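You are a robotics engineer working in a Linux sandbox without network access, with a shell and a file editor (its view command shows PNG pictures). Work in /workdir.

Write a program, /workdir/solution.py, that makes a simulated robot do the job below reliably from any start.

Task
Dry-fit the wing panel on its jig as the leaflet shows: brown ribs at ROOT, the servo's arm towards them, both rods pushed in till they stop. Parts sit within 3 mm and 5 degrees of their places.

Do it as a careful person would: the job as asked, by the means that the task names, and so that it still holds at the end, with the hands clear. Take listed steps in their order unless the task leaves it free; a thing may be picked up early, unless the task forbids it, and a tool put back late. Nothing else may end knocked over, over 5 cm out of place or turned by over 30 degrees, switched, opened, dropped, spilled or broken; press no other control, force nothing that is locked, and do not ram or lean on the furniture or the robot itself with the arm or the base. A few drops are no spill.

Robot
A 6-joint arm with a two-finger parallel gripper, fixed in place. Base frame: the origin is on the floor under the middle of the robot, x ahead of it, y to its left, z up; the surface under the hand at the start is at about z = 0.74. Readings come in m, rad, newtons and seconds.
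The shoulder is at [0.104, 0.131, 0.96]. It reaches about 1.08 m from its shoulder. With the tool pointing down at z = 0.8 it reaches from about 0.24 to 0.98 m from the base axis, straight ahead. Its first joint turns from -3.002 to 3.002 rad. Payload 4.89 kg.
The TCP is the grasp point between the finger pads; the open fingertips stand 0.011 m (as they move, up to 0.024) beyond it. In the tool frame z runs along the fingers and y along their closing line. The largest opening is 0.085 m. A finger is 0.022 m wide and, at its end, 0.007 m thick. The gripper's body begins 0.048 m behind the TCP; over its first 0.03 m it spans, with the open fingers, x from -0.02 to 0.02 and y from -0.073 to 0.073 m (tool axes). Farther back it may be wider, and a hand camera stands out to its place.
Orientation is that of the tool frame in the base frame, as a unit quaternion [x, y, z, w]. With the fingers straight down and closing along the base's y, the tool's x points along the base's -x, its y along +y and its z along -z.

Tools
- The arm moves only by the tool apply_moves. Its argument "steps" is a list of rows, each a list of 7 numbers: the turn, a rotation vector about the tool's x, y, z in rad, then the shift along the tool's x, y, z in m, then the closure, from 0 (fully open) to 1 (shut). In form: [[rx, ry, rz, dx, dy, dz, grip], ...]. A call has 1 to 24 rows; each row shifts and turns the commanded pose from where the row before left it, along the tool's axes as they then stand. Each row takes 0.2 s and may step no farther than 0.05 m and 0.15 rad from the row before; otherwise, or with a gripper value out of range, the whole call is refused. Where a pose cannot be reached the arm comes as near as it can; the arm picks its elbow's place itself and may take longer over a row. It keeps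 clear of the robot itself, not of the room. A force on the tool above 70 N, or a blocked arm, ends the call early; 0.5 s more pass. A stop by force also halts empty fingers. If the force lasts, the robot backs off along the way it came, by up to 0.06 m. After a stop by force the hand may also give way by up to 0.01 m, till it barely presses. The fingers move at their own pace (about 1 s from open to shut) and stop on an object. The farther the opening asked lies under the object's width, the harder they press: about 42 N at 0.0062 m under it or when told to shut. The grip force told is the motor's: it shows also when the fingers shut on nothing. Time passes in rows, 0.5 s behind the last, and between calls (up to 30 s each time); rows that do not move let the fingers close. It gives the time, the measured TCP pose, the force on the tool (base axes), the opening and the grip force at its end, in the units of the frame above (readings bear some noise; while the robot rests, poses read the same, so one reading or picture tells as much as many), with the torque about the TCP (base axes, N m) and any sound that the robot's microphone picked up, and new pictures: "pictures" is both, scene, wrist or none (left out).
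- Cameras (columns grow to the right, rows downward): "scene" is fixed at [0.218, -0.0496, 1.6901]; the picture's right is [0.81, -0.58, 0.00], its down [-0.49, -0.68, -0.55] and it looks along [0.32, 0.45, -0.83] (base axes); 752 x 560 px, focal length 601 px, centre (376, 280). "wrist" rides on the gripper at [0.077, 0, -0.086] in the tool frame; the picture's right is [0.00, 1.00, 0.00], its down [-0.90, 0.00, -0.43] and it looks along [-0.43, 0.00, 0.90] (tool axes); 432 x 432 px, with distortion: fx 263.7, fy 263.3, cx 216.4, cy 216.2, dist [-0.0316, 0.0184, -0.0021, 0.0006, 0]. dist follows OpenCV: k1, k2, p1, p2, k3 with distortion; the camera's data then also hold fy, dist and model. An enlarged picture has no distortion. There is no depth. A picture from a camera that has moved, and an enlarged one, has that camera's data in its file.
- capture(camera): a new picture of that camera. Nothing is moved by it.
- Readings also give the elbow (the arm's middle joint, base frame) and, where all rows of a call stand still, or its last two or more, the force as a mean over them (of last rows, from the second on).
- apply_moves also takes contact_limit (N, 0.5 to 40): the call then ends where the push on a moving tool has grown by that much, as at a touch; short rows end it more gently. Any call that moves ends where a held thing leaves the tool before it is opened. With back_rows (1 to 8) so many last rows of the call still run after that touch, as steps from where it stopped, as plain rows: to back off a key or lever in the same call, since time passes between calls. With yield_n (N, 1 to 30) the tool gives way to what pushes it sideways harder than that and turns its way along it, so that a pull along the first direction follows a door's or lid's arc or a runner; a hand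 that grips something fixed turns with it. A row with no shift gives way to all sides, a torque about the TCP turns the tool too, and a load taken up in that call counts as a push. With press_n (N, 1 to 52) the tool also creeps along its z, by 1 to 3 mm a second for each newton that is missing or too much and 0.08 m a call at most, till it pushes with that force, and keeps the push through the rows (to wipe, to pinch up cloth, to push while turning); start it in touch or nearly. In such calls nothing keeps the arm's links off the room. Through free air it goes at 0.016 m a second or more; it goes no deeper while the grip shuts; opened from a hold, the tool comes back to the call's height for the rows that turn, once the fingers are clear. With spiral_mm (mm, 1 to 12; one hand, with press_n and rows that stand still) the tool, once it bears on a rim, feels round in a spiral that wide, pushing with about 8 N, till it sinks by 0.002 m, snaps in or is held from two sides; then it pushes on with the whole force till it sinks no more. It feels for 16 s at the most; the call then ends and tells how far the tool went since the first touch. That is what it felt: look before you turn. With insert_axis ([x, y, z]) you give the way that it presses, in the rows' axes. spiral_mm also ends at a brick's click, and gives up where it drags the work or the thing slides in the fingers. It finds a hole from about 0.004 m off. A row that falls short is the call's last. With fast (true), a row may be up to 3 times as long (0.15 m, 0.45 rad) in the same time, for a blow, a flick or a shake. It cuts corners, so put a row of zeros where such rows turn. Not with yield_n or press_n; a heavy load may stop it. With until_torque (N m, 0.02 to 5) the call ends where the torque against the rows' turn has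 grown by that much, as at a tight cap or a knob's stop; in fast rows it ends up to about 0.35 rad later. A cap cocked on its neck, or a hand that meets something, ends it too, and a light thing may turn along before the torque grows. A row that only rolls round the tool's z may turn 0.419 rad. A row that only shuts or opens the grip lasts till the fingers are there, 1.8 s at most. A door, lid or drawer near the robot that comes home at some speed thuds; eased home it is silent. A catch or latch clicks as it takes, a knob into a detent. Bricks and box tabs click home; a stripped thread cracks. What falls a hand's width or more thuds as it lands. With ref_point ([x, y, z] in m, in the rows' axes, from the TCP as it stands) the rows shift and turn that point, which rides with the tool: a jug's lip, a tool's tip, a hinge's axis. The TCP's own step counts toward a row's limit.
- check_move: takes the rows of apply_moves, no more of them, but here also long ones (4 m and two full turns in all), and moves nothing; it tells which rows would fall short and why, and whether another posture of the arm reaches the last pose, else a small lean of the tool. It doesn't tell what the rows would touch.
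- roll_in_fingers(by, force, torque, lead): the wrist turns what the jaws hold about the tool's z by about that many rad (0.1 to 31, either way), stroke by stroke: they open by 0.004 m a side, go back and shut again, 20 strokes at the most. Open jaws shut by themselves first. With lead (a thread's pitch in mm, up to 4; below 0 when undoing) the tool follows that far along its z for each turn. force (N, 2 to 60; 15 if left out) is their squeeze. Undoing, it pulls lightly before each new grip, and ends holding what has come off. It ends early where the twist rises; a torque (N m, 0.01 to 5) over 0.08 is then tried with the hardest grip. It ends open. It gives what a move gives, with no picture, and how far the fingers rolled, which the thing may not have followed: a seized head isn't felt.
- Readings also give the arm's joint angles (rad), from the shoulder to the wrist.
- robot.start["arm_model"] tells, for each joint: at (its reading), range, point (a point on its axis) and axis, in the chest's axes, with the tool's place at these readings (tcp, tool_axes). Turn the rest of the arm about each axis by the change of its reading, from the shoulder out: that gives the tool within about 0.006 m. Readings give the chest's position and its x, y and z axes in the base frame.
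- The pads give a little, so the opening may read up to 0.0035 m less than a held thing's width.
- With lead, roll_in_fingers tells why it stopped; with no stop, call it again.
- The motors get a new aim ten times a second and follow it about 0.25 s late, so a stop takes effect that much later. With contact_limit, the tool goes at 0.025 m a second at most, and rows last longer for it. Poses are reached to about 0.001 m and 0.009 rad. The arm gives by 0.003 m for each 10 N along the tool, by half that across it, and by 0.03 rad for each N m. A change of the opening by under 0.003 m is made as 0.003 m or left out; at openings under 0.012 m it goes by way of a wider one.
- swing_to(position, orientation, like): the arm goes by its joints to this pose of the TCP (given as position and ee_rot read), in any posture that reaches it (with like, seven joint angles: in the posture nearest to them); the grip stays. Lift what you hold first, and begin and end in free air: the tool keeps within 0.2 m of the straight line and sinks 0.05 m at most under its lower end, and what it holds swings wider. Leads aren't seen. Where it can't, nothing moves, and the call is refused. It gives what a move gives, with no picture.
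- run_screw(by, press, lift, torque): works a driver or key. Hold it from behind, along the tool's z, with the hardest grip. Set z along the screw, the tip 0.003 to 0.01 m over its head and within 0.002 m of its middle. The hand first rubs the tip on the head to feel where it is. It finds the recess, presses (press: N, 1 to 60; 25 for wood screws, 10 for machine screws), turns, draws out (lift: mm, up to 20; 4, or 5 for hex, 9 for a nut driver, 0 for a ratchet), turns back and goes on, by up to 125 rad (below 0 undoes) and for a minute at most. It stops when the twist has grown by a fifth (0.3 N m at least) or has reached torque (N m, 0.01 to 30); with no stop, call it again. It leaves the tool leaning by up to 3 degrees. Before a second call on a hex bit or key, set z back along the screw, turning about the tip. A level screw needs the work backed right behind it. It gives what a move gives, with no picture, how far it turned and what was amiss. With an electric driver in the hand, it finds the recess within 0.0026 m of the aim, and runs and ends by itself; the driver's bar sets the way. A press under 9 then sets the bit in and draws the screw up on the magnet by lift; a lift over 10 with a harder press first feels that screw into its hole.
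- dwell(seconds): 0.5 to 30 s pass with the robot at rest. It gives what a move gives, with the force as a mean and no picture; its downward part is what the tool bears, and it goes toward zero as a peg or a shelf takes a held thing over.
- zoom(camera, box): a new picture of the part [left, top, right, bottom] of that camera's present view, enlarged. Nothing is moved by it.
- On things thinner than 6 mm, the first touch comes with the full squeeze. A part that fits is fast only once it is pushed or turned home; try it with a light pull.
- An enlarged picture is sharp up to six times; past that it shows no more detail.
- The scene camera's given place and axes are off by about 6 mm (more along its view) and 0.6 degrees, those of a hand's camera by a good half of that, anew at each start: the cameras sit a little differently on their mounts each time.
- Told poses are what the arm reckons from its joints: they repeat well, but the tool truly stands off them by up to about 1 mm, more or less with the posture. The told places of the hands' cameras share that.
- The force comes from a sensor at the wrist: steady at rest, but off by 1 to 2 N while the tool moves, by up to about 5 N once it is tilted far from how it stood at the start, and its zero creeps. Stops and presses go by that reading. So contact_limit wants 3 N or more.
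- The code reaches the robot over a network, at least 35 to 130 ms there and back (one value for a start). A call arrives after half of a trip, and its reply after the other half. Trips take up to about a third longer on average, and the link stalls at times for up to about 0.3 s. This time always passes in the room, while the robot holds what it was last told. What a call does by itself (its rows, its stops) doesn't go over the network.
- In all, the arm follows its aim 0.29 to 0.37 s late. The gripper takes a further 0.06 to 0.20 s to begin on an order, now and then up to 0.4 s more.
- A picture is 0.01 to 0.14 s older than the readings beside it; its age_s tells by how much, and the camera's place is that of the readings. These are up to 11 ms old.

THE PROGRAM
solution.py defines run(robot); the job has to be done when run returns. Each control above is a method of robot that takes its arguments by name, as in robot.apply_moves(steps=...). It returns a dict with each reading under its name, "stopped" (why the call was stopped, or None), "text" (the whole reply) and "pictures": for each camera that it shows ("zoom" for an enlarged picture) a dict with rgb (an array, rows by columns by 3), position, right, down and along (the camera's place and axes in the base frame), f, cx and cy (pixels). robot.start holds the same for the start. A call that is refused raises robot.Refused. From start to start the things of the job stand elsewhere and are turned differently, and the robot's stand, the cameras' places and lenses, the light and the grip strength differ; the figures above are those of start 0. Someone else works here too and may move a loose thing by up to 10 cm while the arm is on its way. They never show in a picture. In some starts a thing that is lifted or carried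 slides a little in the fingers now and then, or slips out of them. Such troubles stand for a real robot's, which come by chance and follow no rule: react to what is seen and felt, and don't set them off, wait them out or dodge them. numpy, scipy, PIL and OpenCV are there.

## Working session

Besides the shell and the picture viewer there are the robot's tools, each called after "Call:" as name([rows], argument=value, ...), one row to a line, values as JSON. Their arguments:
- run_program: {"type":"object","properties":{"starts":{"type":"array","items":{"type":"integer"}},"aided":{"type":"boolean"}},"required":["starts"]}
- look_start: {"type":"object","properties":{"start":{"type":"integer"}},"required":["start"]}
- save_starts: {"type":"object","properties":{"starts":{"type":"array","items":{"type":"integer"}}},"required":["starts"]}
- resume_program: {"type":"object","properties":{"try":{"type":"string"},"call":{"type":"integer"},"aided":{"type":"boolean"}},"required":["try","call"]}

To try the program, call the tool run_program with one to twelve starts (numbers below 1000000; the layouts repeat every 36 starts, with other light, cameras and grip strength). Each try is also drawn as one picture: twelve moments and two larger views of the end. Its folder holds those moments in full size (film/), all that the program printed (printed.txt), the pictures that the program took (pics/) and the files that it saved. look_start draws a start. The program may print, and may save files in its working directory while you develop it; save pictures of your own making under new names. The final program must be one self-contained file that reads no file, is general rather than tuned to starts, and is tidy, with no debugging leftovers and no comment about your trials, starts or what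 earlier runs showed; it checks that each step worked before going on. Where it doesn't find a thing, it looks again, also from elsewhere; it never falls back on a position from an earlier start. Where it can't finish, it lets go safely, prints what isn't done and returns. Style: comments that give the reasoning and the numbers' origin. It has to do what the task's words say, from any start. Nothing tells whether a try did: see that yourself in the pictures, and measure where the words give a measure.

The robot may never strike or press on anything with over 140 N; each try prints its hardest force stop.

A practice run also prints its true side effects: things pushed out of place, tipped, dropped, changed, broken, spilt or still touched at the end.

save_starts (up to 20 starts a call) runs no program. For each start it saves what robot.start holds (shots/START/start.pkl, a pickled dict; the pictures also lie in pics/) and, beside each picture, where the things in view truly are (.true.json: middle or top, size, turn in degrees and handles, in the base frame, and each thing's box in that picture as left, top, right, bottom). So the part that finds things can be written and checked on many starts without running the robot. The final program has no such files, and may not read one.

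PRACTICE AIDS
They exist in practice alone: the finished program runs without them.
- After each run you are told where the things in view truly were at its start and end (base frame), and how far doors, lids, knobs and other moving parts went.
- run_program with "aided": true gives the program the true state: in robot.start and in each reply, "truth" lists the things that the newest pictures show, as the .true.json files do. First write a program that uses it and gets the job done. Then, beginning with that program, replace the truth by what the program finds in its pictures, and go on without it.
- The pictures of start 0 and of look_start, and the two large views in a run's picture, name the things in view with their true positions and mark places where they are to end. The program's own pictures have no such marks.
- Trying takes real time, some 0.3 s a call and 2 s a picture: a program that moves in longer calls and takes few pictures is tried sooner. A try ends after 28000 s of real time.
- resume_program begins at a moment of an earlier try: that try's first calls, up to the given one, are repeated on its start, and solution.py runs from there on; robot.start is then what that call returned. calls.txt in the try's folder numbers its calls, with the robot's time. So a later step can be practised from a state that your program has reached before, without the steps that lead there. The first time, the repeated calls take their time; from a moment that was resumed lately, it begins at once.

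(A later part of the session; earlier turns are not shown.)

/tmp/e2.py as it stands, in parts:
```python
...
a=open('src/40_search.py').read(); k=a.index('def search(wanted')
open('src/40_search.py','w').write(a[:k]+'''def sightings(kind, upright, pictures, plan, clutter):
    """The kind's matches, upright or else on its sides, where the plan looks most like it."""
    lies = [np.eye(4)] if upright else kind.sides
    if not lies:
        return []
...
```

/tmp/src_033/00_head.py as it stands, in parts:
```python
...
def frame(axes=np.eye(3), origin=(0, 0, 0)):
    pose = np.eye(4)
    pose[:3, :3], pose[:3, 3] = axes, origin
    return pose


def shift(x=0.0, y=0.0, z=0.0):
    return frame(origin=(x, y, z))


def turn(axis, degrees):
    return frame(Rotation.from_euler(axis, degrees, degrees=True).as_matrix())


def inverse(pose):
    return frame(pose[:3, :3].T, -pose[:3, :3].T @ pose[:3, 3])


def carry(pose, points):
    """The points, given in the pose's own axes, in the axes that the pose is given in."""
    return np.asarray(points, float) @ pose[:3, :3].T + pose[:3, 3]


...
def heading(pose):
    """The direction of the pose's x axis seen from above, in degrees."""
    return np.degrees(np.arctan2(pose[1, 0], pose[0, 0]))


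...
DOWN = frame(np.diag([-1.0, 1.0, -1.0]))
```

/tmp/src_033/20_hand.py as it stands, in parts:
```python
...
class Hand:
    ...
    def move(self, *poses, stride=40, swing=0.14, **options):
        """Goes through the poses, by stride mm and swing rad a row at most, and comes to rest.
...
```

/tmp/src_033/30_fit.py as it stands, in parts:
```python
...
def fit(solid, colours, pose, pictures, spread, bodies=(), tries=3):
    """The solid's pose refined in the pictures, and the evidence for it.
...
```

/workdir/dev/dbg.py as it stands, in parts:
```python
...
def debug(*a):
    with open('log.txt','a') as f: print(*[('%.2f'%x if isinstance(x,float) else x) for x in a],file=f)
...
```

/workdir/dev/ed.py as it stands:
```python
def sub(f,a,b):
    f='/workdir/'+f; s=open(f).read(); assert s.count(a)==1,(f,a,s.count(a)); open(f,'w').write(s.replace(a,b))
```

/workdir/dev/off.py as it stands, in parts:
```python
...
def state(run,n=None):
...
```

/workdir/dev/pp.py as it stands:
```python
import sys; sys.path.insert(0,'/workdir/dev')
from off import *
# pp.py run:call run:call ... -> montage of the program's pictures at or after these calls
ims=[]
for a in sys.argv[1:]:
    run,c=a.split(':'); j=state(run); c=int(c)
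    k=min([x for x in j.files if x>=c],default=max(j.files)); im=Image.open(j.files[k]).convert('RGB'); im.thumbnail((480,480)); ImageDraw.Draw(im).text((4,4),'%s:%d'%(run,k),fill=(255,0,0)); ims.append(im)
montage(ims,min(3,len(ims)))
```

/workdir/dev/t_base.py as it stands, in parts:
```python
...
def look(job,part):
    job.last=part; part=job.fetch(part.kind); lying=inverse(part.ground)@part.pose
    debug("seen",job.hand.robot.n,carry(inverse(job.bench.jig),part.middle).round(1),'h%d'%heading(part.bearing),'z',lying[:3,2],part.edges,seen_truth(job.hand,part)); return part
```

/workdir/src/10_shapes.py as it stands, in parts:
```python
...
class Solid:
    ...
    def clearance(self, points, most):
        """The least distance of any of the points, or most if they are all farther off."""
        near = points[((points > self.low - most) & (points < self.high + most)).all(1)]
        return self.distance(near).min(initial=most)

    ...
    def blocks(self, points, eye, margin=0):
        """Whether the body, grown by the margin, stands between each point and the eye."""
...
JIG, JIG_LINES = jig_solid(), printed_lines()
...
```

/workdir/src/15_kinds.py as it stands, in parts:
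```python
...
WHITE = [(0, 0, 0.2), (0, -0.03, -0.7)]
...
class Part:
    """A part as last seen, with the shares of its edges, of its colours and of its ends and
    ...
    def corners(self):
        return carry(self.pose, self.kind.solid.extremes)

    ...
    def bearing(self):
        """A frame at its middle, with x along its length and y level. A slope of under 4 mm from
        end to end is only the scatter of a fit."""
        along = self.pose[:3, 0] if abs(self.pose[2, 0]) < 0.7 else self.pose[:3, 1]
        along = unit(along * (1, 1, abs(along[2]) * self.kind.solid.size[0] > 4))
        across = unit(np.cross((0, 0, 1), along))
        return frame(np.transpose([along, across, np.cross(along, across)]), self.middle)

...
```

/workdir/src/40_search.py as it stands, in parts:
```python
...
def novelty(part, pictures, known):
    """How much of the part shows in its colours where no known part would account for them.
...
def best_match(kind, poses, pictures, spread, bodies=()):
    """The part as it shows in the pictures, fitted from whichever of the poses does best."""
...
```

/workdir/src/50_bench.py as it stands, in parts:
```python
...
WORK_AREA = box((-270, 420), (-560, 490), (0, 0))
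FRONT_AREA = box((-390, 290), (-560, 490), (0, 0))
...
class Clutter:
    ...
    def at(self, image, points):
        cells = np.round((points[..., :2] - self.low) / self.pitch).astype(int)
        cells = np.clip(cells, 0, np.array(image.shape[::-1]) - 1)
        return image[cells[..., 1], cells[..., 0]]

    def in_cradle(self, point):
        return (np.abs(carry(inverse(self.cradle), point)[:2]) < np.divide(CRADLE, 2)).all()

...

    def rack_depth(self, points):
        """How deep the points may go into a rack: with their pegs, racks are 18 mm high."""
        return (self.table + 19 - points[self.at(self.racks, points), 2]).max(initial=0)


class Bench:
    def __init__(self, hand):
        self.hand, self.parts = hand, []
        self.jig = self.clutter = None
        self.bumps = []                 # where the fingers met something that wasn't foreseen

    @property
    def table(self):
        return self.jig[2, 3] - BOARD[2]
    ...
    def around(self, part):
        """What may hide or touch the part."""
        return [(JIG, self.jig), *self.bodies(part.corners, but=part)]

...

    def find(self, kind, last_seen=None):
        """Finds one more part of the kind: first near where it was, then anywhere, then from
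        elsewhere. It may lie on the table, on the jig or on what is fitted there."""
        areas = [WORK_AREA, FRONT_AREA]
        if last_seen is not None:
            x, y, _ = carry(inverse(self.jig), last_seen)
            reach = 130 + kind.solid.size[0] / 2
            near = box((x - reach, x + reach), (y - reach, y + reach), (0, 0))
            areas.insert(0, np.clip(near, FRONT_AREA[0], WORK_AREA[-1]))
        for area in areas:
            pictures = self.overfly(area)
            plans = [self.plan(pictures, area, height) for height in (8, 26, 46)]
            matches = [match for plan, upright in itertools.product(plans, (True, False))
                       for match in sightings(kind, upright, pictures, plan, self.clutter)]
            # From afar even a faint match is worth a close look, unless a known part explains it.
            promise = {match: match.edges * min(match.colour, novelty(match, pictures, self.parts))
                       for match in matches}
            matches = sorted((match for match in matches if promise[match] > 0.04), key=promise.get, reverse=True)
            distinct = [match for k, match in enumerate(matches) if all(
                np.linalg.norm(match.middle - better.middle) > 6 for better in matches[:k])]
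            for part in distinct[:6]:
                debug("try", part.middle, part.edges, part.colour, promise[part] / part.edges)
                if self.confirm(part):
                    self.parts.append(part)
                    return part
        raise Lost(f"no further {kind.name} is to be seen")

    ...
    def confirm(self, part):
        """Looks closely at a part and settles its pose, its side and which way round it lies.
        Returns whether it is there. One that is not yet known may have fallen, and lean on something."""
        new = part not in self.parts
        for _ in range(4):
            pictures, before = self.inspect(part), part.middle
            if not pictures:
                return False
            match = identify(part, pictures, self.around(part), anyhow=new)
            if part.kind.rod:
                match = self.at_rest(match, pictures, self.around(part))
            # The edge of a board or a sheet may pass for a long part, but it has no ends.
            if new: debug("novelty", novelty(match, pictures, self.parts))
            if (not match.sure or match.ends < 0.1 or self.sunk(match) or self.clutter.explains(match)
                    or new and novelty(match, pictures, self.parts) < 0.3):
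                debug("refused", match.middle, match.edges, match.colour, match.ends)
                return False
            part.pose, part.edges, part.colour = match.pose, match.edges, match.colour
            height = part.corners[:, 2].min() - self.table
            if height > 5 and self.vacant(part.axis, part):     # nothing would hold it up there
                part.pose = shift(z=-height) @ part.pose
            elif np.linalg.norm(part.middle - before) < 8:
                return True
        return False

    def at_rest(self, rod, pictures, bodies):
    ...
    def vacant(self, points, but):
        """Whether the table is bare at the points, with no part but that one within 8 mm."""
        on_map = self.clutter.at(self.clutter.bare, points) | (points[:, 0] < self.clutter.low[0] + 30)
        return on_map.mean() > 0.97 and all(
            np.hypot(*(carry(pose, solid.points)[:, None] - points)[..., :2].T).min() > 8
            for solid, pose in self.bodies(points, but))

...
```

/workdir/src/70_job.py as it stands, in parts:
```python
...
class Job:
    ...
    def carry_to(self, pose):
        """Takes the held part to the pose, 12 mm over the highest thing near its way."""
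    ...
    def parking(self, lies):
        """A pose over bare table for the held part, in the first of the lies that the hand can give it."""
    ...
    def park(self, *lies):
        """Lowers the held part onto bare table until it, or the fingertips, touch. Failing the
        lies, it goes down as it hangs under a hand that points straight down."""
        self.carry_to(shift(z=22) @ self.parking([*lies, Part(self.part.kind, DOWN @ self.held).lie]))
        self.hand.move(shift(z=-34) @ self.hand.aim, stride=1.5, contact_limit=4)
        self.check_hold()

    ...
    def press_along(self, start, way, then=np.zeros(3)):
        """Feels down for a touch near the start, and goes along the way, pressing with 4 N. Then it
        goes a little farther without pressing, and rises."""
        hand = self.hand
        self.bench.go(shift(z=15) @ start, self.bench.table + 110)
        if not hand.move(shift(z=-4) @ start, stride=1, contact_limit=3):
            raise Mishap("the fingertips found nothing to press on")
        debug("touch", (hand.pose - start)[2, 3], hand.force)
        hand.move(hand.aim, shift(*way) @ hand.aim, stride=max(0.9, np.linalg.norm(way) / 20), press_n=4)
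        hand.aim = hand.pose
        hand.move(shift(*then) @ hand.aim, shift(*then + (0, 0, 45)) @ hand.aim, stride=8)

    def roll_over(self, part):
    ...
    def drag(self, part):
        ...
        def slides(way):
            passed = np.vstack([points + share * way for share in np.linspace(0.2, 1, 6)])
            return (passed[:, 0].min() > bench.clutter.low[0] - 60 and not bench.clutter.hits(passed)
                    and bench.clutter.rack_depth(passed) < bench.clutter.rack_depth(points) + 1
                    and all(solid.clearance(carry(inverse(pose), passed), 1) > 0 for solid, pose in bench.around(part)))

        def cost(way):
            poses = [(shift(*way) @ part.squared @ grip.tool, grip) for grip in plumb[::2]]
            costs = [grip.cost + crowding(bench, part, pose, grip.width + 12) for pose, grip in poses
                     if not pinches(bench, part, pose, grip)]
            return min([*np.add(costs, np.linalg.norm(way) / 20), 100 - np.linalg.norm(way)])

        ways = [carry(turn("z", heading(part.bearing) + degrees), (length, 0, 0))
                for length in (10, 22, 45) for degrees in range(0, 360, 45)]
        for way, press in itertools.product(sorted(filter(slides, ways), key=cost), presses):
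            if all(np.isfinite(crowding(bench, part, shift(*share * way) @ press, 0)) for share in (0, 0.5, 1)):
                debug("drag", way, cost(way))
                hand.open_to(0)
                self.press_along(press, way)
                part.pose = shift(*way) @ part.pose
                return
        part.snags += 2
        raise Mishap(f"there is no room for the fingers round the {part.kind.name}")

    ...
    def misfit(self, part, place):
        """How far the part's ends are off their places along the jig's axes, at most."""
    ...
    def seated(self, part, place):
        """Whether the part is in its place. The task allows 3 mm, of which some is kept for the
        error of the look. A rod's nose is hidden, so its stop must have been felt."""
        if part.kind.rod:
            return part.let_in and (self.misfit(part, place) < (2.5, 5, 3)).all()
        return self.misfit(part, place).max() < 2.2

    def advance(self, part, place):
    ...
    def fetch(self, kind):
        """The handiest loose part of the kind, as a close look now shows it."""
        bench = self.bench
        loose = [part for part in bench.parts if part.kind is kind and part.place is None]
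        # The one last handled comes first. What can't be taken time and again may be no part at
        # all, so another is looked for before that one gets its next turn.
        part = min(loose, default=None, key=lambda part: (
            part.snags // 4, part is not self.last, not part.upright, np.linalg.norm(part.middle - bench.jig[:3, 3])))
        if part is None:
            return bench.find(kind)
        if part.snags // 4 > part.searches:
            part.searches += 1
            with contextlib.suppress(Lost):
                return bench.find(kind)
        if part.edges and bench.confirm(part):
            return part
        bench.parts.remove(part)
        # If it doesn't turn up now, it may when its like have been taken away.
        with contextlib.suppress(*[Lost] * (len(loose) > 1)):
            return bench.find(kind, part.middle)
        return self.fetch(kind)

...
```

```bash
cd /workdir; cat > dev/sum.py <<'EOF'
import sys,re,glob
# one block per part unless it went smoothly (a drop with a plain recovery counts as smooth with -q)
Q='-q' in sys.argv; W=int(([a[2:] for a in sys.argv if a.startswith('-w')] or [900])[0])
for run in [a for a in sys.argv[1:] if a[0]!='-']:
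  for d in sorted(glob.glob('/workdir/runs/'+run+'*')):
    txt=open(d+'/log.txt').read(); blocks=txt.split('===== ')
    print('##',d.split('/')[-1],'drops',txt.count('not between'),'TROUBLE' if 'TROUBLE' in txt else '')
    for b in blocks[1:]:
        L=[l for l in b.split('\n') if l and not re.match(r'match|bar|held|redness|hover|   jig|truth|FOUND|plan|grip|rest|touch|novelty',l)]
        seen=[l for l in L if l.startswith('seen')]
        if len(seen)<=2 and not any(re.match('MISHAP|refused|AUDIT|TROUBLE|STOP',l) for l in L) and sum(l.startswith(('down 4','thread')) for l in L)<=1: continue
        if Q and len(seen)<=6 and sum(l.startswith('refused') for l in L)<3 and not any(re.match('AUDIT|TROUBLE|drag|aside',l) or (l.startswith('MISHAP') and 'not between' not in l) for l in L): continue
        print('=',L[0]); out=[]
        for l in L[1:]:
            if l.startswith('seen'):
                m=re.match(r'seen (\d+) \[(.*?)\] (h\S+) tilt (\d+) (\S+) (\S+) mis (\S+) ?(TRUE (.{1,8}) \[(.*?)\])?',l)
                err=max(abs(float(x)) for x in m[10].split()) if m[10] else 0
                out.append('\n  %s (%s) %s t%s e%s%s%s:'%(m[1],' '.join('%d'%float(x) for x in m[2].split()),m[3],m[4],m[5][1:],' m'+m[7] if float(m[7])<20 else '',' ERR%d'%err if err>2 and 'servo' not in L[0] else ''))
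            elif l.startswith('down'): out.append('d'+l.split()[2][:-1])
            elif l.startswith('STOP') and ('left the' in l or 'dropped' in l): pass
            elif 'not between' in l: out.append('!lost')
            elif l.startswith('try'): out.append('?')
            elif l.startswith('refused'): out.append('x')
            elif l.startswith('thread'): out.append('th'+l.split()[-1][:-3])
            elif l.startswith('push'): out.append('push')
            elif l.startswith('DROP'): out.append('DROP')
            else: out.append(l.replace('MISHAP the','!')[:42])
        print(' '.join(out).replace('? x','x')[:W].lstrip('\n'))
EOF
python3 dev/sum.py 041 -q; grep -n "70 N\|above" runs/041_start46/moves.txt | cut -c1-200 | head -8
```

```text
## 041_start45 drops 11 
= brown rib 551
  557 (-5 378 4) h0 t0 e.62: 
  572 (-5 378 4) h0 t0 e.62: DROP !lost ? 
  601 (-4 379 3) h0 t0 e.63: 
  616 (-4 379 3) h0 t0 e.63: !lost ? 
  641 (-5 379 3) h0 t0 e.64: 
  656 (-5 378 4) h0 t0 e.62: d0.3 
  690 (1 -110 14) h0 t0 e.52 m0.5:
= pale rib 791
  797 (-5 407 4) h0 t0 e.62: DROP !lost ? 
  828 (-5 419 -5) h0 t88 e.33 ERR10: 
  863 (-5 419 -5) h0 t88 e.33 ERR11: aside pale rib 
  889 (-5 418 0) h0 t84 e.67: 
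  909 (-219 0 -16) h-89 t90 e.67: topple None 3.30 
  936 (-220 4 -4) h-90 t0 e.61: d3.5 d3.4 
  962 (1 66 13) h0 t0 e.54 m0.5:
= pale rib 962
  967 (-165 0 -4) h-89 t0 e.59: DROP !lost ? 
  996 (-122 32 -15) h-90 t89 e.67: drag [-15.44  15.67   0.  ] 1.21 
  1007 (-132 44 -15) h-90 t89 e.70: topple None 3.30 
  1034 (-165 0 -4) h-89 t0 e.60: 
  1073 (-165 0 -4) h-89 t0 e.59: d-0.0 
  1097 (1 109 13) h0 t0 e.53 m0.5:
## 041_start46 drops 15 
= pale rib 615
  621 (-6 320 4) h0 t0 e.55: 
  646 (-6 320 4) h0 t0 e.56: DROP !lost ? 
  676 (-2 197 -15) h1 t89 e.63: drag [-32.53  31.1    0.  ] 5.69 x ? 
  704 (-11 198 -15) h0 t89 e.58: drag [-31.77  31.87   0.  ] 5.28 x ? 
  732 (-18 198 -15) h0 t88 e.59: drag [-31.86  31.78   0.  ] 4.44 x ? 
  760 (-25 198 -15) h0 t88 e.60: drag [-31.78  31.86   0.  ] 4.03 x ? 
  788 (-32 198 -15) h0 t89 e.63: drag [-31.86  31.77   0.  ] 3.61 x ? 
  816 (-40 198 -15) h0 t88 e.63: drag [-31.73  31.91   0.  ] 2.78 x ? 
  844 (-48 198 -15) h0 t88 e.60: drag [-31.76  31.88   0.  ] 2.36 x ? 
  872 (-55 198 -15) h0 t88 e.61: !lost ? 
  899 (-45 194 -15) h0 t88 e.70: drag [-31.43  32.2    0.  ] 2.36 x ? 
  927 (-55 198 -15) h-1 t88 e.63: !lost ? 
  953 (-40 195 -15) h-4 t88 e.64: drag [-29.42  34.05   0.  ] 3.19 x ? 
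  981 (-45 197 -15) h-3 t88 e.64: drag [-29.73  33.78   0.  ] 2.78 x ? 
  1009 (-51 197 -15) h-2 t88 e
## 041_start47 drops 11 
= trailing edge strip 268
  274 (69 -324 0) h-179 t0 e.62: 
  298 (69 -324 0) h-179 t0 e.63: DROP !lost ? 
  332 (70 -293 4) h172 t34 e.63: 
  356 (70 -293 4) h172 t34 e.64: roll -3.36 18.84 !re is no bare table on which to lay the t 
  380 (86 -292 19) h172 t84 e.28 ERR15: roll 0.87 15.53 ! trailing edge strip is no longer where i 
  391 (86 -292 19) h172 t84 e.29 ERR15: roll 0.90 14.24 ! fingers shut on nothing at the trailing  
  407 (83 -291 20) h172 t83 e.27 ERR15: roll 0.90 15.87 ! trailing edge strip is no longer where i 
  418 (80 -291 20) h172 t84 e.27 ERR15: roll 0.90 16.21 ! trailing edge strip is no longer where i ? x x x ? ? 
  471 (-87 -5 26) h89 t11 e.32 ERR18: ! fingers shut on nothing at the trailing  
  487 (-88 -8 27) h89 t9 e.32 ERR19: ! fingers shut on nothing at the trailing  
  503 (-88 -6 29) h89 t9 e.30 ERR20: ! fingers shut on nothing at the trailing  
  519 (-88 -3 28) h90 t8 e.30 ERR2
= servo tray 1034
  1038 (163 70 0) h0 t0 e.50: DROP !lost x ? 
  1071 (62 28 13) h178 t17 e.49: ! fingers shut on nothing at the servo tra x x x x ? 
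  1140 (63 15 13) h1 t17 e.51: d4.2 d3.1 d3.3 d2.3 SLID 0.08 d2.8 d2.8 d3.0 d2.9 ! servo tray will not go into its place 
  1212 (-166 0 -13) h0 t0 e.52: d1.7 
  1235 (-2 0 14) h0 t0 e.40 m0.7:
## 041_start48 drops 3 TROUBLE
= leading edge strip 164
  170 (69 -294 1) h0 t0 e.51: DROP !lost ? 
  207 (47 -231 0) h-16 t56 e.65: roll 0.06 15.78 !re is no bare table on which to lay the l 
  232 (45 -231 0) h-15 t59 e.62: roll -0.26 15.68 !re is no bare table on which to lay the l x ? 
  274 (46 -231 -1) h-16 t89 e.63: roll 2.51 14.01 
  294 (-166 0 -10) h90 t90 e.56: 
  312 (-166 -1 -10) h90 t89 e.59: roll 2.59 14.22 
  324 (-153 0 -9) h90 t0 e.50: d0.4 
  354 (-76 0 8) h-90 t0 e.39 m0.5:
= trailing edge strip 354
  360 (69 -325 0) h-179 t0 e.67: DROP !lost x x x ? 
  420 (-91 -16 19) h88 t97 e.27 ERR16: roll -0.67 14.09 ! fingers shut on nothing at the trailing  
  437 (-91 -11 17) h88 t97 e.27 ERR14: roll -0.69 14.11 ! fingers shut on nothing at the trailing  
  454 (-91 -10 17) h88 t97 e.26 ERR14: roll -0.66 14.07 ! fingers shut on nothing at the trailing  
  471 (-91 -10 18) h88 t97 e.28 ERR14: roll -0.66 14.08 ! fingers shut on nothing at the trailing  ? x x ? ? x x x x 
  576 (-91 -13 16) h88 t97 e.28 ERR14: roll -0.69 14.11 ! fingers shut on nothing at the trailing  
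  593 (-91 -10 17) h88 t97 e.27 ERR14: roll -0.70 14.11 ! fingers shut on nothing at the trailing  
  610 (-91 -6 18) h88 t97 e.27 ERR14: roll -0.69 14.11 ! fingers shut on nothing at the trailing  
  627 (-91 -5 18) h88 t97 e.27 ERR14: roll -0.70 14.12 ! fingers shut on nothing at the trailing  ? ? x x ? x x x 
  725 (-92 -9 
420:764 apply_moves 22 {'press_n': 4} t=1253.5 [533.1 588.3 767.5] gap 0.0 F [ 1.1 -4.5  1.8] T [-0.02  0.    0.07] stopped in row 22: the force on the tool passed its limit at 70 N (the readings are 
```

```bash
cd /workdir && python3 dev/sum.py 041_start46 -q -w3000 | tail -n +19 | cut -c1-130 | head -30; python3 dev/sum.py 041_start47 -q -w4000 | sed -n '14,40p' | cut -c1-130 | grep -v "shut on nothing at the trailing  $" | head -16; python3 dev/pp.py 041_start46:674 041_start46:676 041_start48:381 041_start48:383 041_start48:384 041_start48:417
```

```text
  1063 (-53 195 -15) h2 t88 e.65: drag [-33.06  30.53   0.  ] 2.36 x ? 
  1091 (-66 198 -15) h-1 t88 e.62: 
  1110 (-167 3 -16) h93 t90 e.65: 
  1134 (-167 3 -16) h93 t90 e.68: topple None 3.60 
  1161 (-165 2 -3) h89 t0 e.56: d0.2 
  1191 (0 -21 13) h0 t0 e.50 m0.4:
  519 (-88 -3 28) h90 t8 e.30 ERR20: ! fingers shut on nothing at the trailing  ? ? ? x x x x x ? ? x 
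  747 (70 -290 18) h172 t84 e.36 ERR13: roll 0.85 14.63 ! fingers shut on nothing at the trailing  ? ? ? x x x x x ? ? 
  897 (70 -293 2) h172 t21 e.41: !re is no bare table on which to lay the t x ? 
  936 (69 -300 3) h169 t36 e.64: roll -3.64 18.62 !re is no bare table on which to lay the t 
  972 (68 -301 0) h-10 t105 e.53 ERR2: roll -1.72 16.53 
  992 (-164 0 -10) h-90 t84 e.53: roll 0.88 14.11 
  1004 (-154 0 -12) h-90 t0 e.58: d0.3 
  1034 (77 0 6) h90 t0 e.40 m0.4:
= servo tray 1034
  1038 (163 70 0) h0 t0 e.50: DROP !lost x ? 
  1071 (62 28 13) h178 t17 e.49: ! fingers shut on nothing at the servo tra x x x x ? 
  1140 (63 15 13) h1 t17 e.51: d4.2 d3.1 d3.3 d2.3 SLID 0.08 d2.8 d2.8 d3.0 d2.9 ! servo tray will not go into its place 
  1212 (-166 0 -13) h0 t0 e.52: d1.7 
  1235 (-2 0 14) h0 t0 e.40 m0.7:
```

View /tmp/m1.png

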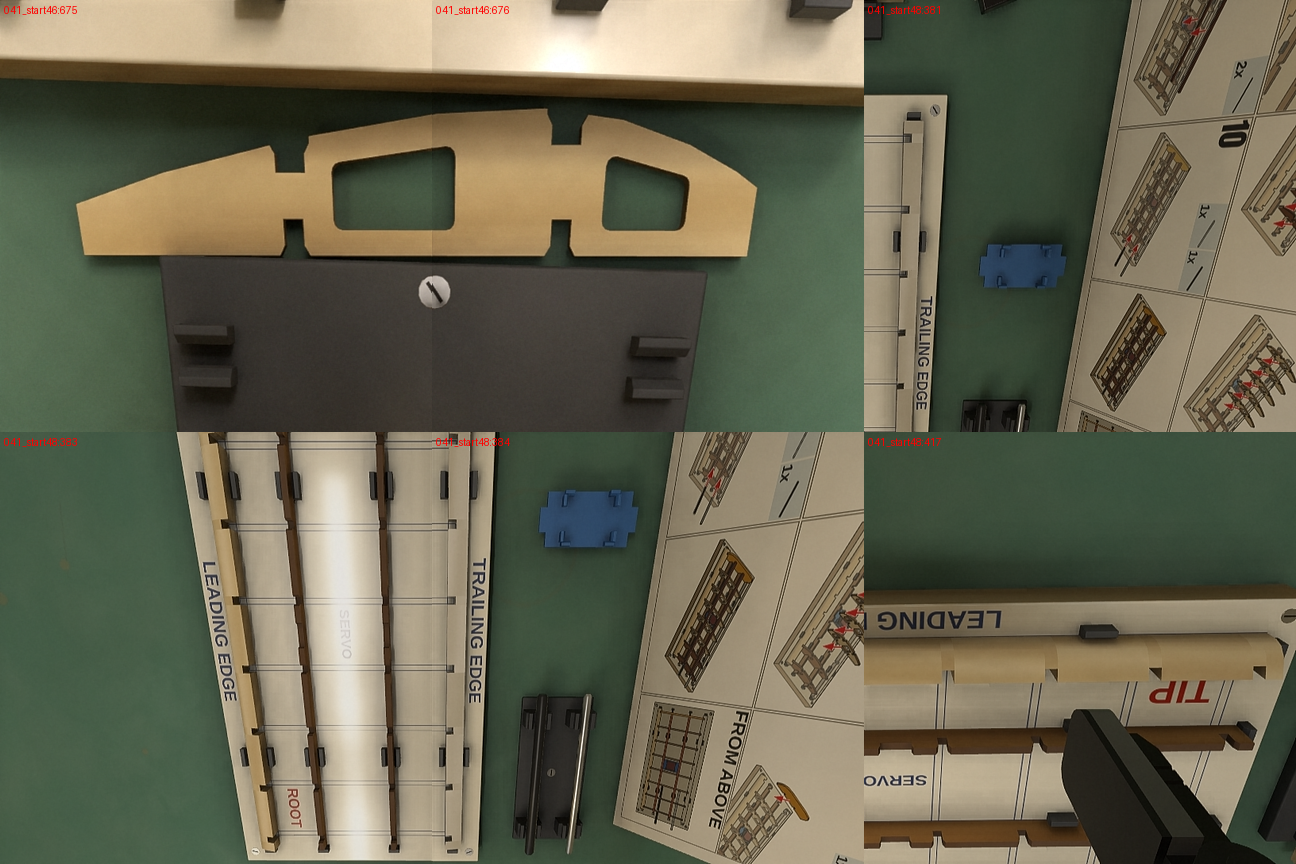

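```bash
cd /workdir && cat > /tmp/e3.py <<'EOF'
import sys; sys.path.insert(0,'dev')
from ed import sub
B='src/50_bench.py'; J='src/70_job.py'
sub(B,'''    def rack_depth(self, points):
        """How deep the points may go into a rack: with their pegs, racks are 18 mm high."""
        return (self.table + 19 - points[self.at(self.racks, points), 2]).max(initial=0)
''','''    def rack_depth(self, points):
        """How deep the points may go into a rack: with their pegs, racks are 18 mm high."""
        return (self.table + 19 - points[self.at(self.racks, points), 2]).max(initial=0)

    def rack_inroad(self, points):
        """How far the points reach sideways into a rack's plate, which is 8 mm thick or more."""
        inside = cv2.distanceTransform(self.racks.astype(np.uint8), cv2.DIST_L2, 3) * self.pitch
        return self.at(inside, points[points[:, 2] < self.table + 7]).max(initial=0)

    def tops(self, points):
        """How high whatever stands under each of the points may be."""
        return self.table + np.maximum(19 * self.at(self.racks, points), self.at(self.heights, points))
''')
sub(B,'''    def find(self, kind, last_seen=None):
        """Finds one more part of the kind: first near where it was, then anywhere, then from
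        elsewhere. It may lie on the table, on the jig or on what is fitted there."""
        areas = [WORK_AREA, FRONT_AREA]
        if last_seen is not None:
            x, y, _ = carry(inverse(self.jig), last_seen)
''','''    def find(self, kind, gone=None):
        """Finds one more part of the kind: first near where one has gone missing, then anywhere,
        then from elsewhere. It may lie on the table, on the jig or on what is fitted there."""
        areas, below = [WORK_AREA, FRONT_AREA], []
        if gone:
            # A white strip on the white jig doesn't show in a plan, but its edges still fit.
            below = [Part(kind, shift(*across * gone.bearing[:3, 1]) @ gone.pose) for across in (0, -12, 12)]
            below = [shift(z=-self.fall(part)) @ part.pose for part in below]
            x, y, _ = carry(inverse(self.jig), gone.middle)
''')
sub(B,'''            # From afar even''','''            matches += [best_match(kind, [pose], pictures, (5, 5, 4, 3, 1, 2)) for pose in below]
            # From afar even''')
sub(B,'''        new = part not in self.parts
''','''        new, floated = part not in self.parts, False
''')
sub(B,'''            height = part.corners[:, 2].min() - self.table
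            if height > 5 and self.vacant(part.axis, part):     # nothing would hold it up there
                part.pose = shift(z=-height) @ part.pose
            elif np.linalg.norm(part.middle - before) < 8:
                return True
        return False
''','''            if np.linalg.norm(part.middle - before) > 8 and not floated:
                continue
            # With nothing to hold it up there, it is looked at again lower down. After that,
            # only a very good match is believed.
            fall = self.fall(part)
            if fall < 3 or floated:
                if floated: debug("floated", fall, part.edges)
                return fall < 3 or part.edges > 0.45
            part.pose, floated = shift(z=-fall) @ part.pose, True
        return False

    def fall(self, part):
        """How far the part could sink before it met anything."""
        solid = part.kind.solid
        points = carry(part.pose, solid.points)
        most = (points[:, 2] - self.clutter.tops(points)).min() - 3 * self.clutter.in_cradle(part.middle)
        bodies = [(JIG, self.jig), *self.bodies(points, but=part, margin=most + 2)]
        for depth in np.arange(0, most):
            pose = shift(z=-depth) @ part.pose
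            if any(min(other.clearance(carry(inverse(at) @ pose, solid.points), 1),
                       solid.clearance(carry(inverse(pose) @ at, other.points), 1)) < 1 for other, at in bodies):
                return depth
        return max(most, 0)
''')
sub(J,'return bench.find(kind, part.middle)','return bench.find(kind, part)')
sub(J,'''                    and bench.clutter.rack_depth(passed) < bench.clutter.rack_depth(points) + 1
''','''                    and bench.clutter.rack_inroad(passed) < bench.clutter.rack_inroad(points) + 2
''')
sub(J,'for length in (10, 22, 45) for','for length in (10, 22, 45, 90) for')
sub(J,'''            passed = np.vstack([points + share * way for share in np.linspace(0.2, 1, 6)])
''','''            passed = np.vstack([points + share * way for share in np.linspace(0.1, 1, 10)])
''')
sub(J,'''                    and all(solid.clearance(carry(inverse(pose), passed), 1) > 0 for solid, pose in bench.around(part)))
''','''                    and all(solid.clearance(carry(inverse(pose), passed), 1) > 0
                            for solid, pose in [(JIG, bench.jig), *bench.bodies(passed, but=part)]))
''')
sub(J,'''        ways = [carry(turn("z", heading(part.bearing) + degrees), (length, 0, 0))
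                for length in (10, 22, 45, 90) for degrees in range(0, 360, 45)]
''','''        # It is hemmed in along the jig's axes, or along its own.
        bearings = np.add.outer([heading(bench.jig), heading(part.bearing)], (0, 90, 180, 270)).ravel()
        ways = [carry(turn("z", degrees), (length, 0, 0)) for length in (10, 22, 45, 90) for degrees in bearings]
''')
sub(J,'''                self.press_along(press, way)
                part.pose = shift(*way) @ part.pose
''','''                part.pose = shift(*self.press_along(press, way)) @ part.pose
''')
sub(J,'''        goes a little farther without pressing, and rises."""''','''        goes a little farther without pressing, and rises. Returns the way that it went pressing."""''')
sub(J,'''        hand.move(hand.aim, shift(*way) @ hand.aim, stride=max(0.9, np.linalg.norm(way) / 20), press_n=4)
        hand.aim = hand.pose
        hand.move(shift(*then) @ hand.aim, shift(*then + (0, 0, 45)) @ hand.aim, stride=8)
''','''        touch = hand.aim
        stop = hand.move(touch, shift(*way) @ touch, stride=max(0.9, np.linalg.norm(way) / 20), press_n=4, contact_limit=12)
        debug("pressed", stop, hand.force, (hand.pose - touch)[:3, 3])
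        end = hand.aim = hand.pose
        hand.move(shift(*then) @ end, shift(*then + (0, 0, 45)) @ end, stride=8)
        return (end - touch)[:3, 3] * (1, 1, 0)
''')
sub(J,'''        self.carry_to(shift(z=22) @ self.parking([*lies, Part(self.part.kind, DOWN @ self.held).lie]))
''','''        hanging = Part(self.part.kind, DOWN @ self.held)
        askew = frame((inverse(hanging.bearing) @ hanging.pose)[:3, :3])
        self.carry_to(shift(z=22) @ self.parking([*lies, hanging.lie, askew]))
''')
sub(J,'''        error of the look. A rod's nose is hidden, so its stop must have been felt."""
        if part.kind.rod:
            return part.let_in and (self.misfit(part, place) < (2.5, 5, 3)).all()
        return self.misfit(part, place).max() < 2.2
''','''        error of the look. A rod's nose is hidden, and the white strip looks much like its printed
        outline, so these must also have been felt to go home."""
        if part.kind.rod:
            return part.let_in and (self.misfit(part, place) < (2.5, 5, 3)).all()
        return (part.let_in or part.kind.colours is not WHITE) and self.misfit(part, place).max() < 2.2
''')
sub('dev/sum.py',"|touch|novelty'","|touch|novelty|pressed'")
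EOF
python3 /tmp/e3.py; dev/build.sh dev/dbg.py; for r in 46:646 47:298 48:360; do awk -v a=${r#*:} '$1>a' runs/041_start${r%:*}/moves.txt | grep -m1 -A3 dwell | tail -1 | cut -c1-70; done
```

```text
660 apply_moves 2 {} t=1014.5 [535.4 547.8 863.9] gap 0.0 F [-0.6 -0.9
312 apply_moves 3 {} t=454.1 [644.9  82.1 849.8] gap 0.0 F [-0.3 -0.2 
374 apply_moves 3 {} t=603.0 [652.5 379.9 850.2] gap 0.0 F [ 0.2  0.4 
```

Call:
resume_program(try="041_start46", call=660, aided=true)

```text
start 46: the program ran to its end; ended at 1337 s after 169 calls; force stops 0; side effects: none; picture: runs/042_start46/film.png
truly, at the start (base frame, m): tip plate middle [0.569, 0.672, 0.766], turned -90.0 degrees; pale rib middle [0.569, 0.817, 0.762], turned -90.0 degrees; pale rib middle [0.569, 0.788, 0.762], turned -90.0 degrees; pale rib middle [0.569, 0.73, 0.762], turned -90.0 degrees; pale rib middle [0.569, 0.701, 0.762], turned -90.0 degrees; pale rib middle [0.569, 0.614, 0.762], turned -90.0 degrees; root rib middle [0.569, 0.759, 0.762], turned -90.0 degrees; root rib middle [0.569, 0.643, 0.762], turned -90.0 degrees; slotted spar middle [0.659, 0.134, 0.759], turned 1.0 degrees; slotted spar middle [0.724, 0.175, 0.747], turned 0.0 degrees; leading edge strip middle [0.644, 0.086, 0.76], turned 0.0 degrees; trailing edge strip middle [0.644, 0.055, 0.758], turned 0.0 degrees; top spar middle [0.643, 0.011, 0.755], turned -1.0 degrees; top spar middle [0.596, -0.067, 0.743], turned -1.0 degrees; wing joiner rod middle [0.717, 0.275, 0.764], turned -90.0 degrees; locating rod middle [0.751, 0.275, 0.763], turned -90.0 degrees
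truly, at the end (base frame, m): tip plate middle [0.569, 0.672, 0.766], turned -90.0 degrees; pale rib middle [0.569, 0.817, 0.762], turned -90.0 degrees; pale rib middle [0.569, 0.788, 0.762], turned -90.0 degrees; pale rib middle [0.569, 0.73, 0.762], turned -90.0 degrees; pale rib middle [0.575, 0.358, 0.772], turned -90.0 degrees; pale rib middle [0.576, 0.314, 0.772], turned -90.0 degrees; root rib middle [0.576, 0.27, 0.772], turned -90.0 degrees; root rib middle [0.576, 0.226, 0.772], turned -90.0 degrees; slotted spar middle [0.603, 0.38, 0.765], turned 90.0 degrees; slotted spar middle [0.543, 0.38, 0.765], turned 90.0 degrees; leading edge strip middle [0.498, 0.38, 0.766], turned -90.0 degrees; trailing edge strip middle [0.652, 0.38, 0.764], turned -90.0 degrees; top spar middle [0.643, 0.011, 0.755], turned -1.0 degrees; top spar middle [0.596, -0.067, 0.743], turned -1.0 degrees; wing joiner rod middle [0.717, 0.275, 0.764], turned -90.0 degrees; locating rod middle [0.751, 0.275, 0.763], turned -90.0 degrees
The wing panel is dry-fitted.
```

Call:
resume_program(try="041_start47", call=312, aided=true)

```text
start 47: the program ran to its end; ended at 695 s after 154 calls; force stops 0; side effects: none; picture: runs/043_start47/film.png
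truly, at the start (base frame, m): tip plate middle [0.569, 0.671, 0.766], turned -90.0 degrees; pale rib middle [0.569, 0.816, 0.762], turned -90.0 degrees; pale rib middle [0.569, 0.787, 0.762], turned -90.0 degrees; pale rib middle [0.569, 0.729, 0.762], turned -90.0 degrees; pale rib middle [0.569, 0.7, 0.762], turned -90.0 degrees; pale rib middle [0.569, 0.613, 0.762], turned -90.0 degrees; root rib middle [0.569, 0.758, 0.762], turned -90.0 degrees; root rib middle [0.569, 0.642, 0.762], turned -90.0 degrees; slotted spar middle [0.653, 0.182, 0.747], turned 1.0 degrees; slotted spar middle [0.644, 0.125, 0.759], turned -3.0 degrees; leading edge strip middle [0.644, 0.086, 0.76], turned 0.0 degrees; trailing edge strip middle [0.644, 0.055, 0.758], turned 0.0 degrees; top spar middle [0.725, -0.079, 0.743], turned 175.0 degrees; top spar middle [0.647, -0.011, 0.755], turned 9.0 degrees; wing joiner rod middle [0.717, 0.275, 0.764], turned -90.0 degrees; locating rod middle [0.751, 0.275, 0.763], turned -90.0 degrees
truly, at the end (base frame, m): tip plate middle [0.569, 0.671, 0.766], turned -90.0 degrees; pale rib middle [0.569, 0.816, 0.762], turned -90.0 degrees; pale rib middle [0.569, 0.787, 0.762], turned -90.0 degrees; pale rib middle [0.569, 0.729, 0.762], turned -90.0 degrees; pale rib middle [0.569, 0.7, 0.762], turned -90.0 degrees; pale rib middle [0.569, 0.613, 0.762], turned -90.0 degrees; root rib middle [0.569, 0.758, 0.762], turned -90.0 degrees; root rib middle [0.569, 0.642, 0.762], turned -90.0 degrees; slotted spar middle [0.543, 0.38, 0.765], turned 90.0 degrees; slotted spar middle [0.603, 0.38, 0.765], turned 90.0 degrees; leading edge strip middle [0.498, 0.38, 0.766], turned -90.0 degrees; trailing edge strip middle [0.652, 0.38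, 0.764], turned -90.0 degrees; top spar middle [0.725, -0.079, 0.743], turned 175.0 degrees; top spar middle [0.647, -0.011, 0.755], turned 9.0 degrees; wing joiner rod middle [0.717, 0.275, 0.764], turned -90.0 degrees; locating rod middle [0.751, 0.275, 0.763], turned -90.0 degrees
Trying again: the trailing edge strip is no longer where it was.
The wing panel is dry-fitted.
```

Call:
resume_program(try="041_start48", call=374, aided=true)

```text
start 48: the program ran to its end; ended at 2632 s after 1117 calls; force stops 0; side effects: pod leaflet was pushed out of place; picture: runs/044_start48/film.png
truly, at the start (base frame, m): tip plate middle [0.569, 0.671, 0.766], turned -90.0 degrees; pale rib middle [0.569, 0.816, 0.762], turned -90.0 degrees; pale rib middle [0.569, 0.787, 0.762], turned -90.0 degrees; pale rib middle [0.569, 0.729, 0.762], turned -90.0 degrees; pale rib middle [0.569, 0.7, 0.762], turned -90.0 degrees; pale rib middle [0.569, 0.613, 0.762], turned -90.0 degrees; root rib middle [0.569, 0.758, 0.762], turned -90.0 degrees; root rib middle [0.569, 0.642, 0.762], turned -90.0 degrees; slotted spar middle [0.646, 0.175, 0.747], turned 1.0 degrees; slotted spar middle [0.654, 0.135, 0.759], turned -2.0 degrees; leading edge strip middle [0.644, 0.086, 0.76], turned 0.0 degrees; trailing edge strip middle [0.644, 0.055, 0.758], turned 0.0 degrees; top spar middle [0.673, -0.078, 0.743], turned 9.0 degrees; top spar middle [0.643, -0.007, 0.755], turned -5.0 degrees; wing joiner rod middle [0.717, 0.275, 0.764], turned -90.0 degrees; locating rod middle [0.751, 0.275, 0.763], turned -90.0 degrees
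truly, at the end (base frame, m): tip plate middle [0.569, 0.671, 0.766], turned -90.0 degrees; pale rib middle [0.569, 0.816, 0.762], turned -90.0 degrees; pale rib middle [0.569, 0.787, 0.762], turned -90.0 degrees; pale rib middle [0.569, 0.7, 0.762], turned -90.0 degrees; pale rib middle [0.569, 0.613, 0.762], turned -90.0 degrees; root rib middle [0.569, 0.642, 0.762], turned -90.0 degrees; slotted spar middle [0.543, 0.38, 0.765], turned 90.0 degrees; slotted spar middle [0.603, 0.38, 0.765], turned 90.0 degrees; leading edge strip middle [0.498, 0.38, 0.766], turned -90.0 degrees; trailing edge strip middle [0.653, 0.38, 0.764], turned -90.0 degrees; top spar middle [0.673, -0.078, 0.743], turned 9.0 degrees; top spar middle [0.643, -0.007, 0.755], turned -5.0 degrees; wing joiner rod middle [0.717, 0.275, 0.764], turned -90.0 degrees; locating rod middle [0.751, 0.275, 0.763], turned -90.0 degrees; servo mount middle [0.739, 0.45, 0.758], turned -90.0 degrees; flat wing servo middle [0.701, 0.624, 0.753], turned -161.0 degrees
Trying again: the fingers shut on nothing at the trailing edge strip.
Trying again: the arm was stopped on its way.
Stopped: no further trailing edge strip is to be seen. Not fitted: trailing edge strip.
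```

```bash
cd /workdir && python3 dev/sum.py 042 043 044 -w1200 | cut -c1-160; grep -h "^pressed" runs/04[234]*/log.txt | cut -c1-200
```

```text
## 042_start46 drops 0 
= pale rib 660
? 
  676 (-2 197 -15) h1 t89 e.65: drag [-89.98  -1.98   0.  ] 6.28 
  692 (-45 197 -15) h0 t88 e.63: drag [-45.     0.08   0.  ] 4.03 
  708 (-80 197 -15) h0 t89 e.64: 
  727 (-166 0 -16) h91 t91 e.61: 
  751 (-166 0 -16) h91 t90 e.64: topple None 3.60 
  778 (-165 2 -4) h89 t0 e.58: d0.0 
  802 (0 -22 13) h0 t0 e.51 m0.5:
## 043_start47 drops 0 
= trailing edge strip 312
? 
  332 (70 -293 4) h172 t34 e.63: 
  356 (70 -293 4) h172 t34 e.64: roll -3.35 18.93 
  376 (-159 0 -12) h-90 t0 e.58: ! trailing edge strip is no longer where i x ? 
  409 (-138 -67 -12) h-89 t0 e.64: d-0.0 
  439 (77 0 5) h90 t0 e.39 m0.7:
## 044_start48 drops 0 TROUBLE
= trailing edge strip 374
x ? floated 0.00 0.26 
  414 (-92 7 19) h89 t92 e.26 ERR15: roll -0.09 13.58 ! fingers shut on nothing at the trailing  
  443 (-93 -14 15) h89 t93 e.29 ERR16: roll -0.14 13.64 ! fingers shut on nothing at the trailing  
  460 (-93 -14 15) h89 t93 e.30 ERR16: roll -0.17 13.69 ! fingers shut on nothing at the trailing  
  476 (-93 -14 15) h89 t93 e.31 ERR16: roll -0.16 13.67 ! fingers shut on nothing at the trailing  ? ? ? x x ? STOP out of reach ! arm was stopped on its way ST
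  535 (-93 -14 16) h89 t93 e.31 ERR16: roll -0.16 13.68 ! fingers shut on nothing at the trailing  
  552 (-93 -14 16) h89 t93 e.32 ERR16: roll -0.16 13.68 ! fingers shut on nothing at the trailing  
  568 (-93 -11 17) h89 t93 e.31 ERR16: roll -0.17 13.69 ! fingers shut on nothing at the trailing  
  585 (-93 -10 16) h89 t93 e.31 ERR16: roll -0.17 13.70 ! fingers shut on nothing at the trailing  x x x x x x x x 
  701 (-93 -10 14) h89 t93 e.32 ERR16: roll -0.18 13.71 ! fingers shut on nothing at the trailing  
  717 (-93 -10 13) h89 t93 e.33 ERR16: roll -0.16 13.67 ! fingers shut on nothing at the trailing  
  733 (-93 -10 12) h89 t93 e.29 ERR16: roll -0.16 13.67 !
pressed stopped in row 16: the force on the tool changed by as much as was asked; the commanded pose now lies on the row's line, as far along as the tool got [-0.8 -0.9  0.6] [-57.1  -1.7   0. ]
pressed None [ 1.9 -0.8  3.7] [-43.6  -0.3  -0.1]
```

```bash
cd /workdir && grep -n "^try\|^STOP\|^refused" runs/044_start48/log.txt | head -16 | cut -c1-100; awk '$1>=505 && $1<=530' runs/044_start48/moves.txt | cut -c1-125; cat > dev/o_te.py <<'EOF'
import sys; sys.path.insert(0,'/workdir/dev')
from off import *
j=state('044_start48',414); b=j.bench; k=j.K['trailing edge strip']
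p=[p for p in b.parts if p.kind is k][0]; pts=carry(p.pose,k.solid.points); print('tops',np.unique(b.clutter.tops(pts)-b.table),b.fall(p))
b.parts.remove(p)
pics=j.pics(375,392); print(len(pics))
for dx in (0,3,-12,12):
    m=best_match(k,[b.jig@shift(dx)@k.places[0]],pics,(5,5,4,3,1,2)); print(carry(inverse(b.jig),m.middle),m.edges,m.colour,m.ends,novelty(m,pics,b.parts))
g=j.pics(411,414); m=best_match(k,[p.pose],g,(2,1,1,3,1,1)); print('ghost',m.edges,m.colour,m.ends)
EOF
python3 dev/o_te.py
```

```text
31:try [479.63 376.25 747.86] 0.32 0.83223295 0.83
38:refused [481.83 372.76 756.47] 0.32 0.8373542 0.03
39:try [491.61 378.9  781.15] 0.31 0.82996416 0.83
128:try [ 960.53 -176.08  749.93] 0.41 0.9162007 0.92
129:try [ 955.43 -171.2   765.69] 0.41 0.6764354 0.68
130:try [ 949.01 -169.9   785.99] 0.37 0.6967311 0.70
131:try [551.51 379.9  755.63] 0.26 0.70507073 0.71
137:refused [549.33 380.19 753.02] 0.23 0.9654928 0.19
138:try [491.48 378.02 780.54] 0.26 0.82585335 0.28
145:refused [486.59 375.39 785.05] 0.26 0.57835275 0.14
146:try [ 973.23 -203.21  785.68] 0.10 0.62527406 0.63
147:STOP out of reach
149:STOP out of reach
214:try [593.37 379.97 753.65] 0.33 0.8331635 0.83
220:refused [593.87 379.83 752.91] 0.62 0.8681109 0.29
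221:try [594.85 395.3  767.36] 0.35 0.7567581 0.76
506 apply_moves 9 {} t=834.8 [ 659.2  -48.3 1082.8] gap 85.1 F [0.2 0.1 0.3] T [-0.03  0.06 -0.03] 
509 apply_moves 9 {} t=837.6 [ 658.9 -180.9 1082.7] gap 85.1 F [-0.4  0.5  0. ] T [-0.09 -0.03 -0.03] 
512 apply_moves 21 {} t=860.7 [529.9 380.2 854.8] gap 85.1 F [ 0.  -0.3  0.4] T [ 0.04  0.01 -0.01] 
515 apply_moves 9 {} t=863.5 [650.6 380.2 878.5] gap 85.1 F [-0.4  0.1 -0.1] T [-0.05 -0.03 -0.03] 
518 apply_moves 10 {} t=869.0 [470.3 377.5 880.1] gap 85.1 F [0.8 0.1 0.3] T [-0.02  0.14 -0.03] 
521 apply_moves 9 {} t=871.8 [590.6 378.2 903.1] gap 85.1 F [-0.4 -0.3  0.5] T [ 0.03 -0.04 -0.03] 
524 apply_moves 24 {} t=883.6 [ 908.8 -141.2  883.9] gap 85.1 F [0.1 1.1 2.3] T [-0.11  0.16 -0.02] 
525 apply_moves 5 {} t=885.4 [ 936.2 -187.1  890.6] gap 85.1 F [-7.6  7.1 16.8] T [-1.17  0.11 -0.58] 
526 apply_moves 2 {} t=886.5 [ 936.2 -187.2  890.6] gap 85.1 F [-7.6  6.9 16.7] T [-1.16  0.11 -0.57] 
527 apply_moves 24 {} t=892.1 [492.3 310.7 886.7] gap 85.1 F [ 0.4 -0.5  0.8] T [ 0.05  0.08 -0.01] 
528 apply_moves 5 {} t=893.9 [452.  356.1 886.7] gap 85.1 F [ 0.4 -0.6  0.5] T [ 0.09  0.06 -0.02] 
529 apply_moves 2 {} t=895.1 [452.1 356.1 886.7] gap 85.1 F [ 0.6 -0.3  0.5] T [ 0.05  0.11 -0.02] 
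530 apply_moves 6 {} t=897.1 [459.  365.3 874.3] gap 85.1 F [0.1 0.  0.5] T [-0.02  0.04 -0.02] 
tops [0.] 0.0
11
[77.37  0.04  6.08] 0.4089864744337957 0.98422384 0.37486550924188333 0.98055
[77.39  0.04  6.13] 0.40931421697736947 0.98492515 0.37548582603565095 0.98117965
[77.39  0.1   5.23] 0.36604357436123763 0.98212826 0.31356035672779925 0.97919804
[92.61 -4.24  1.55] 0.3228988298136179 0.76563656 0.08936813488165891 0.89927655
ghost 0.34649834327042406 0.64927757 0.2880999525371938
```

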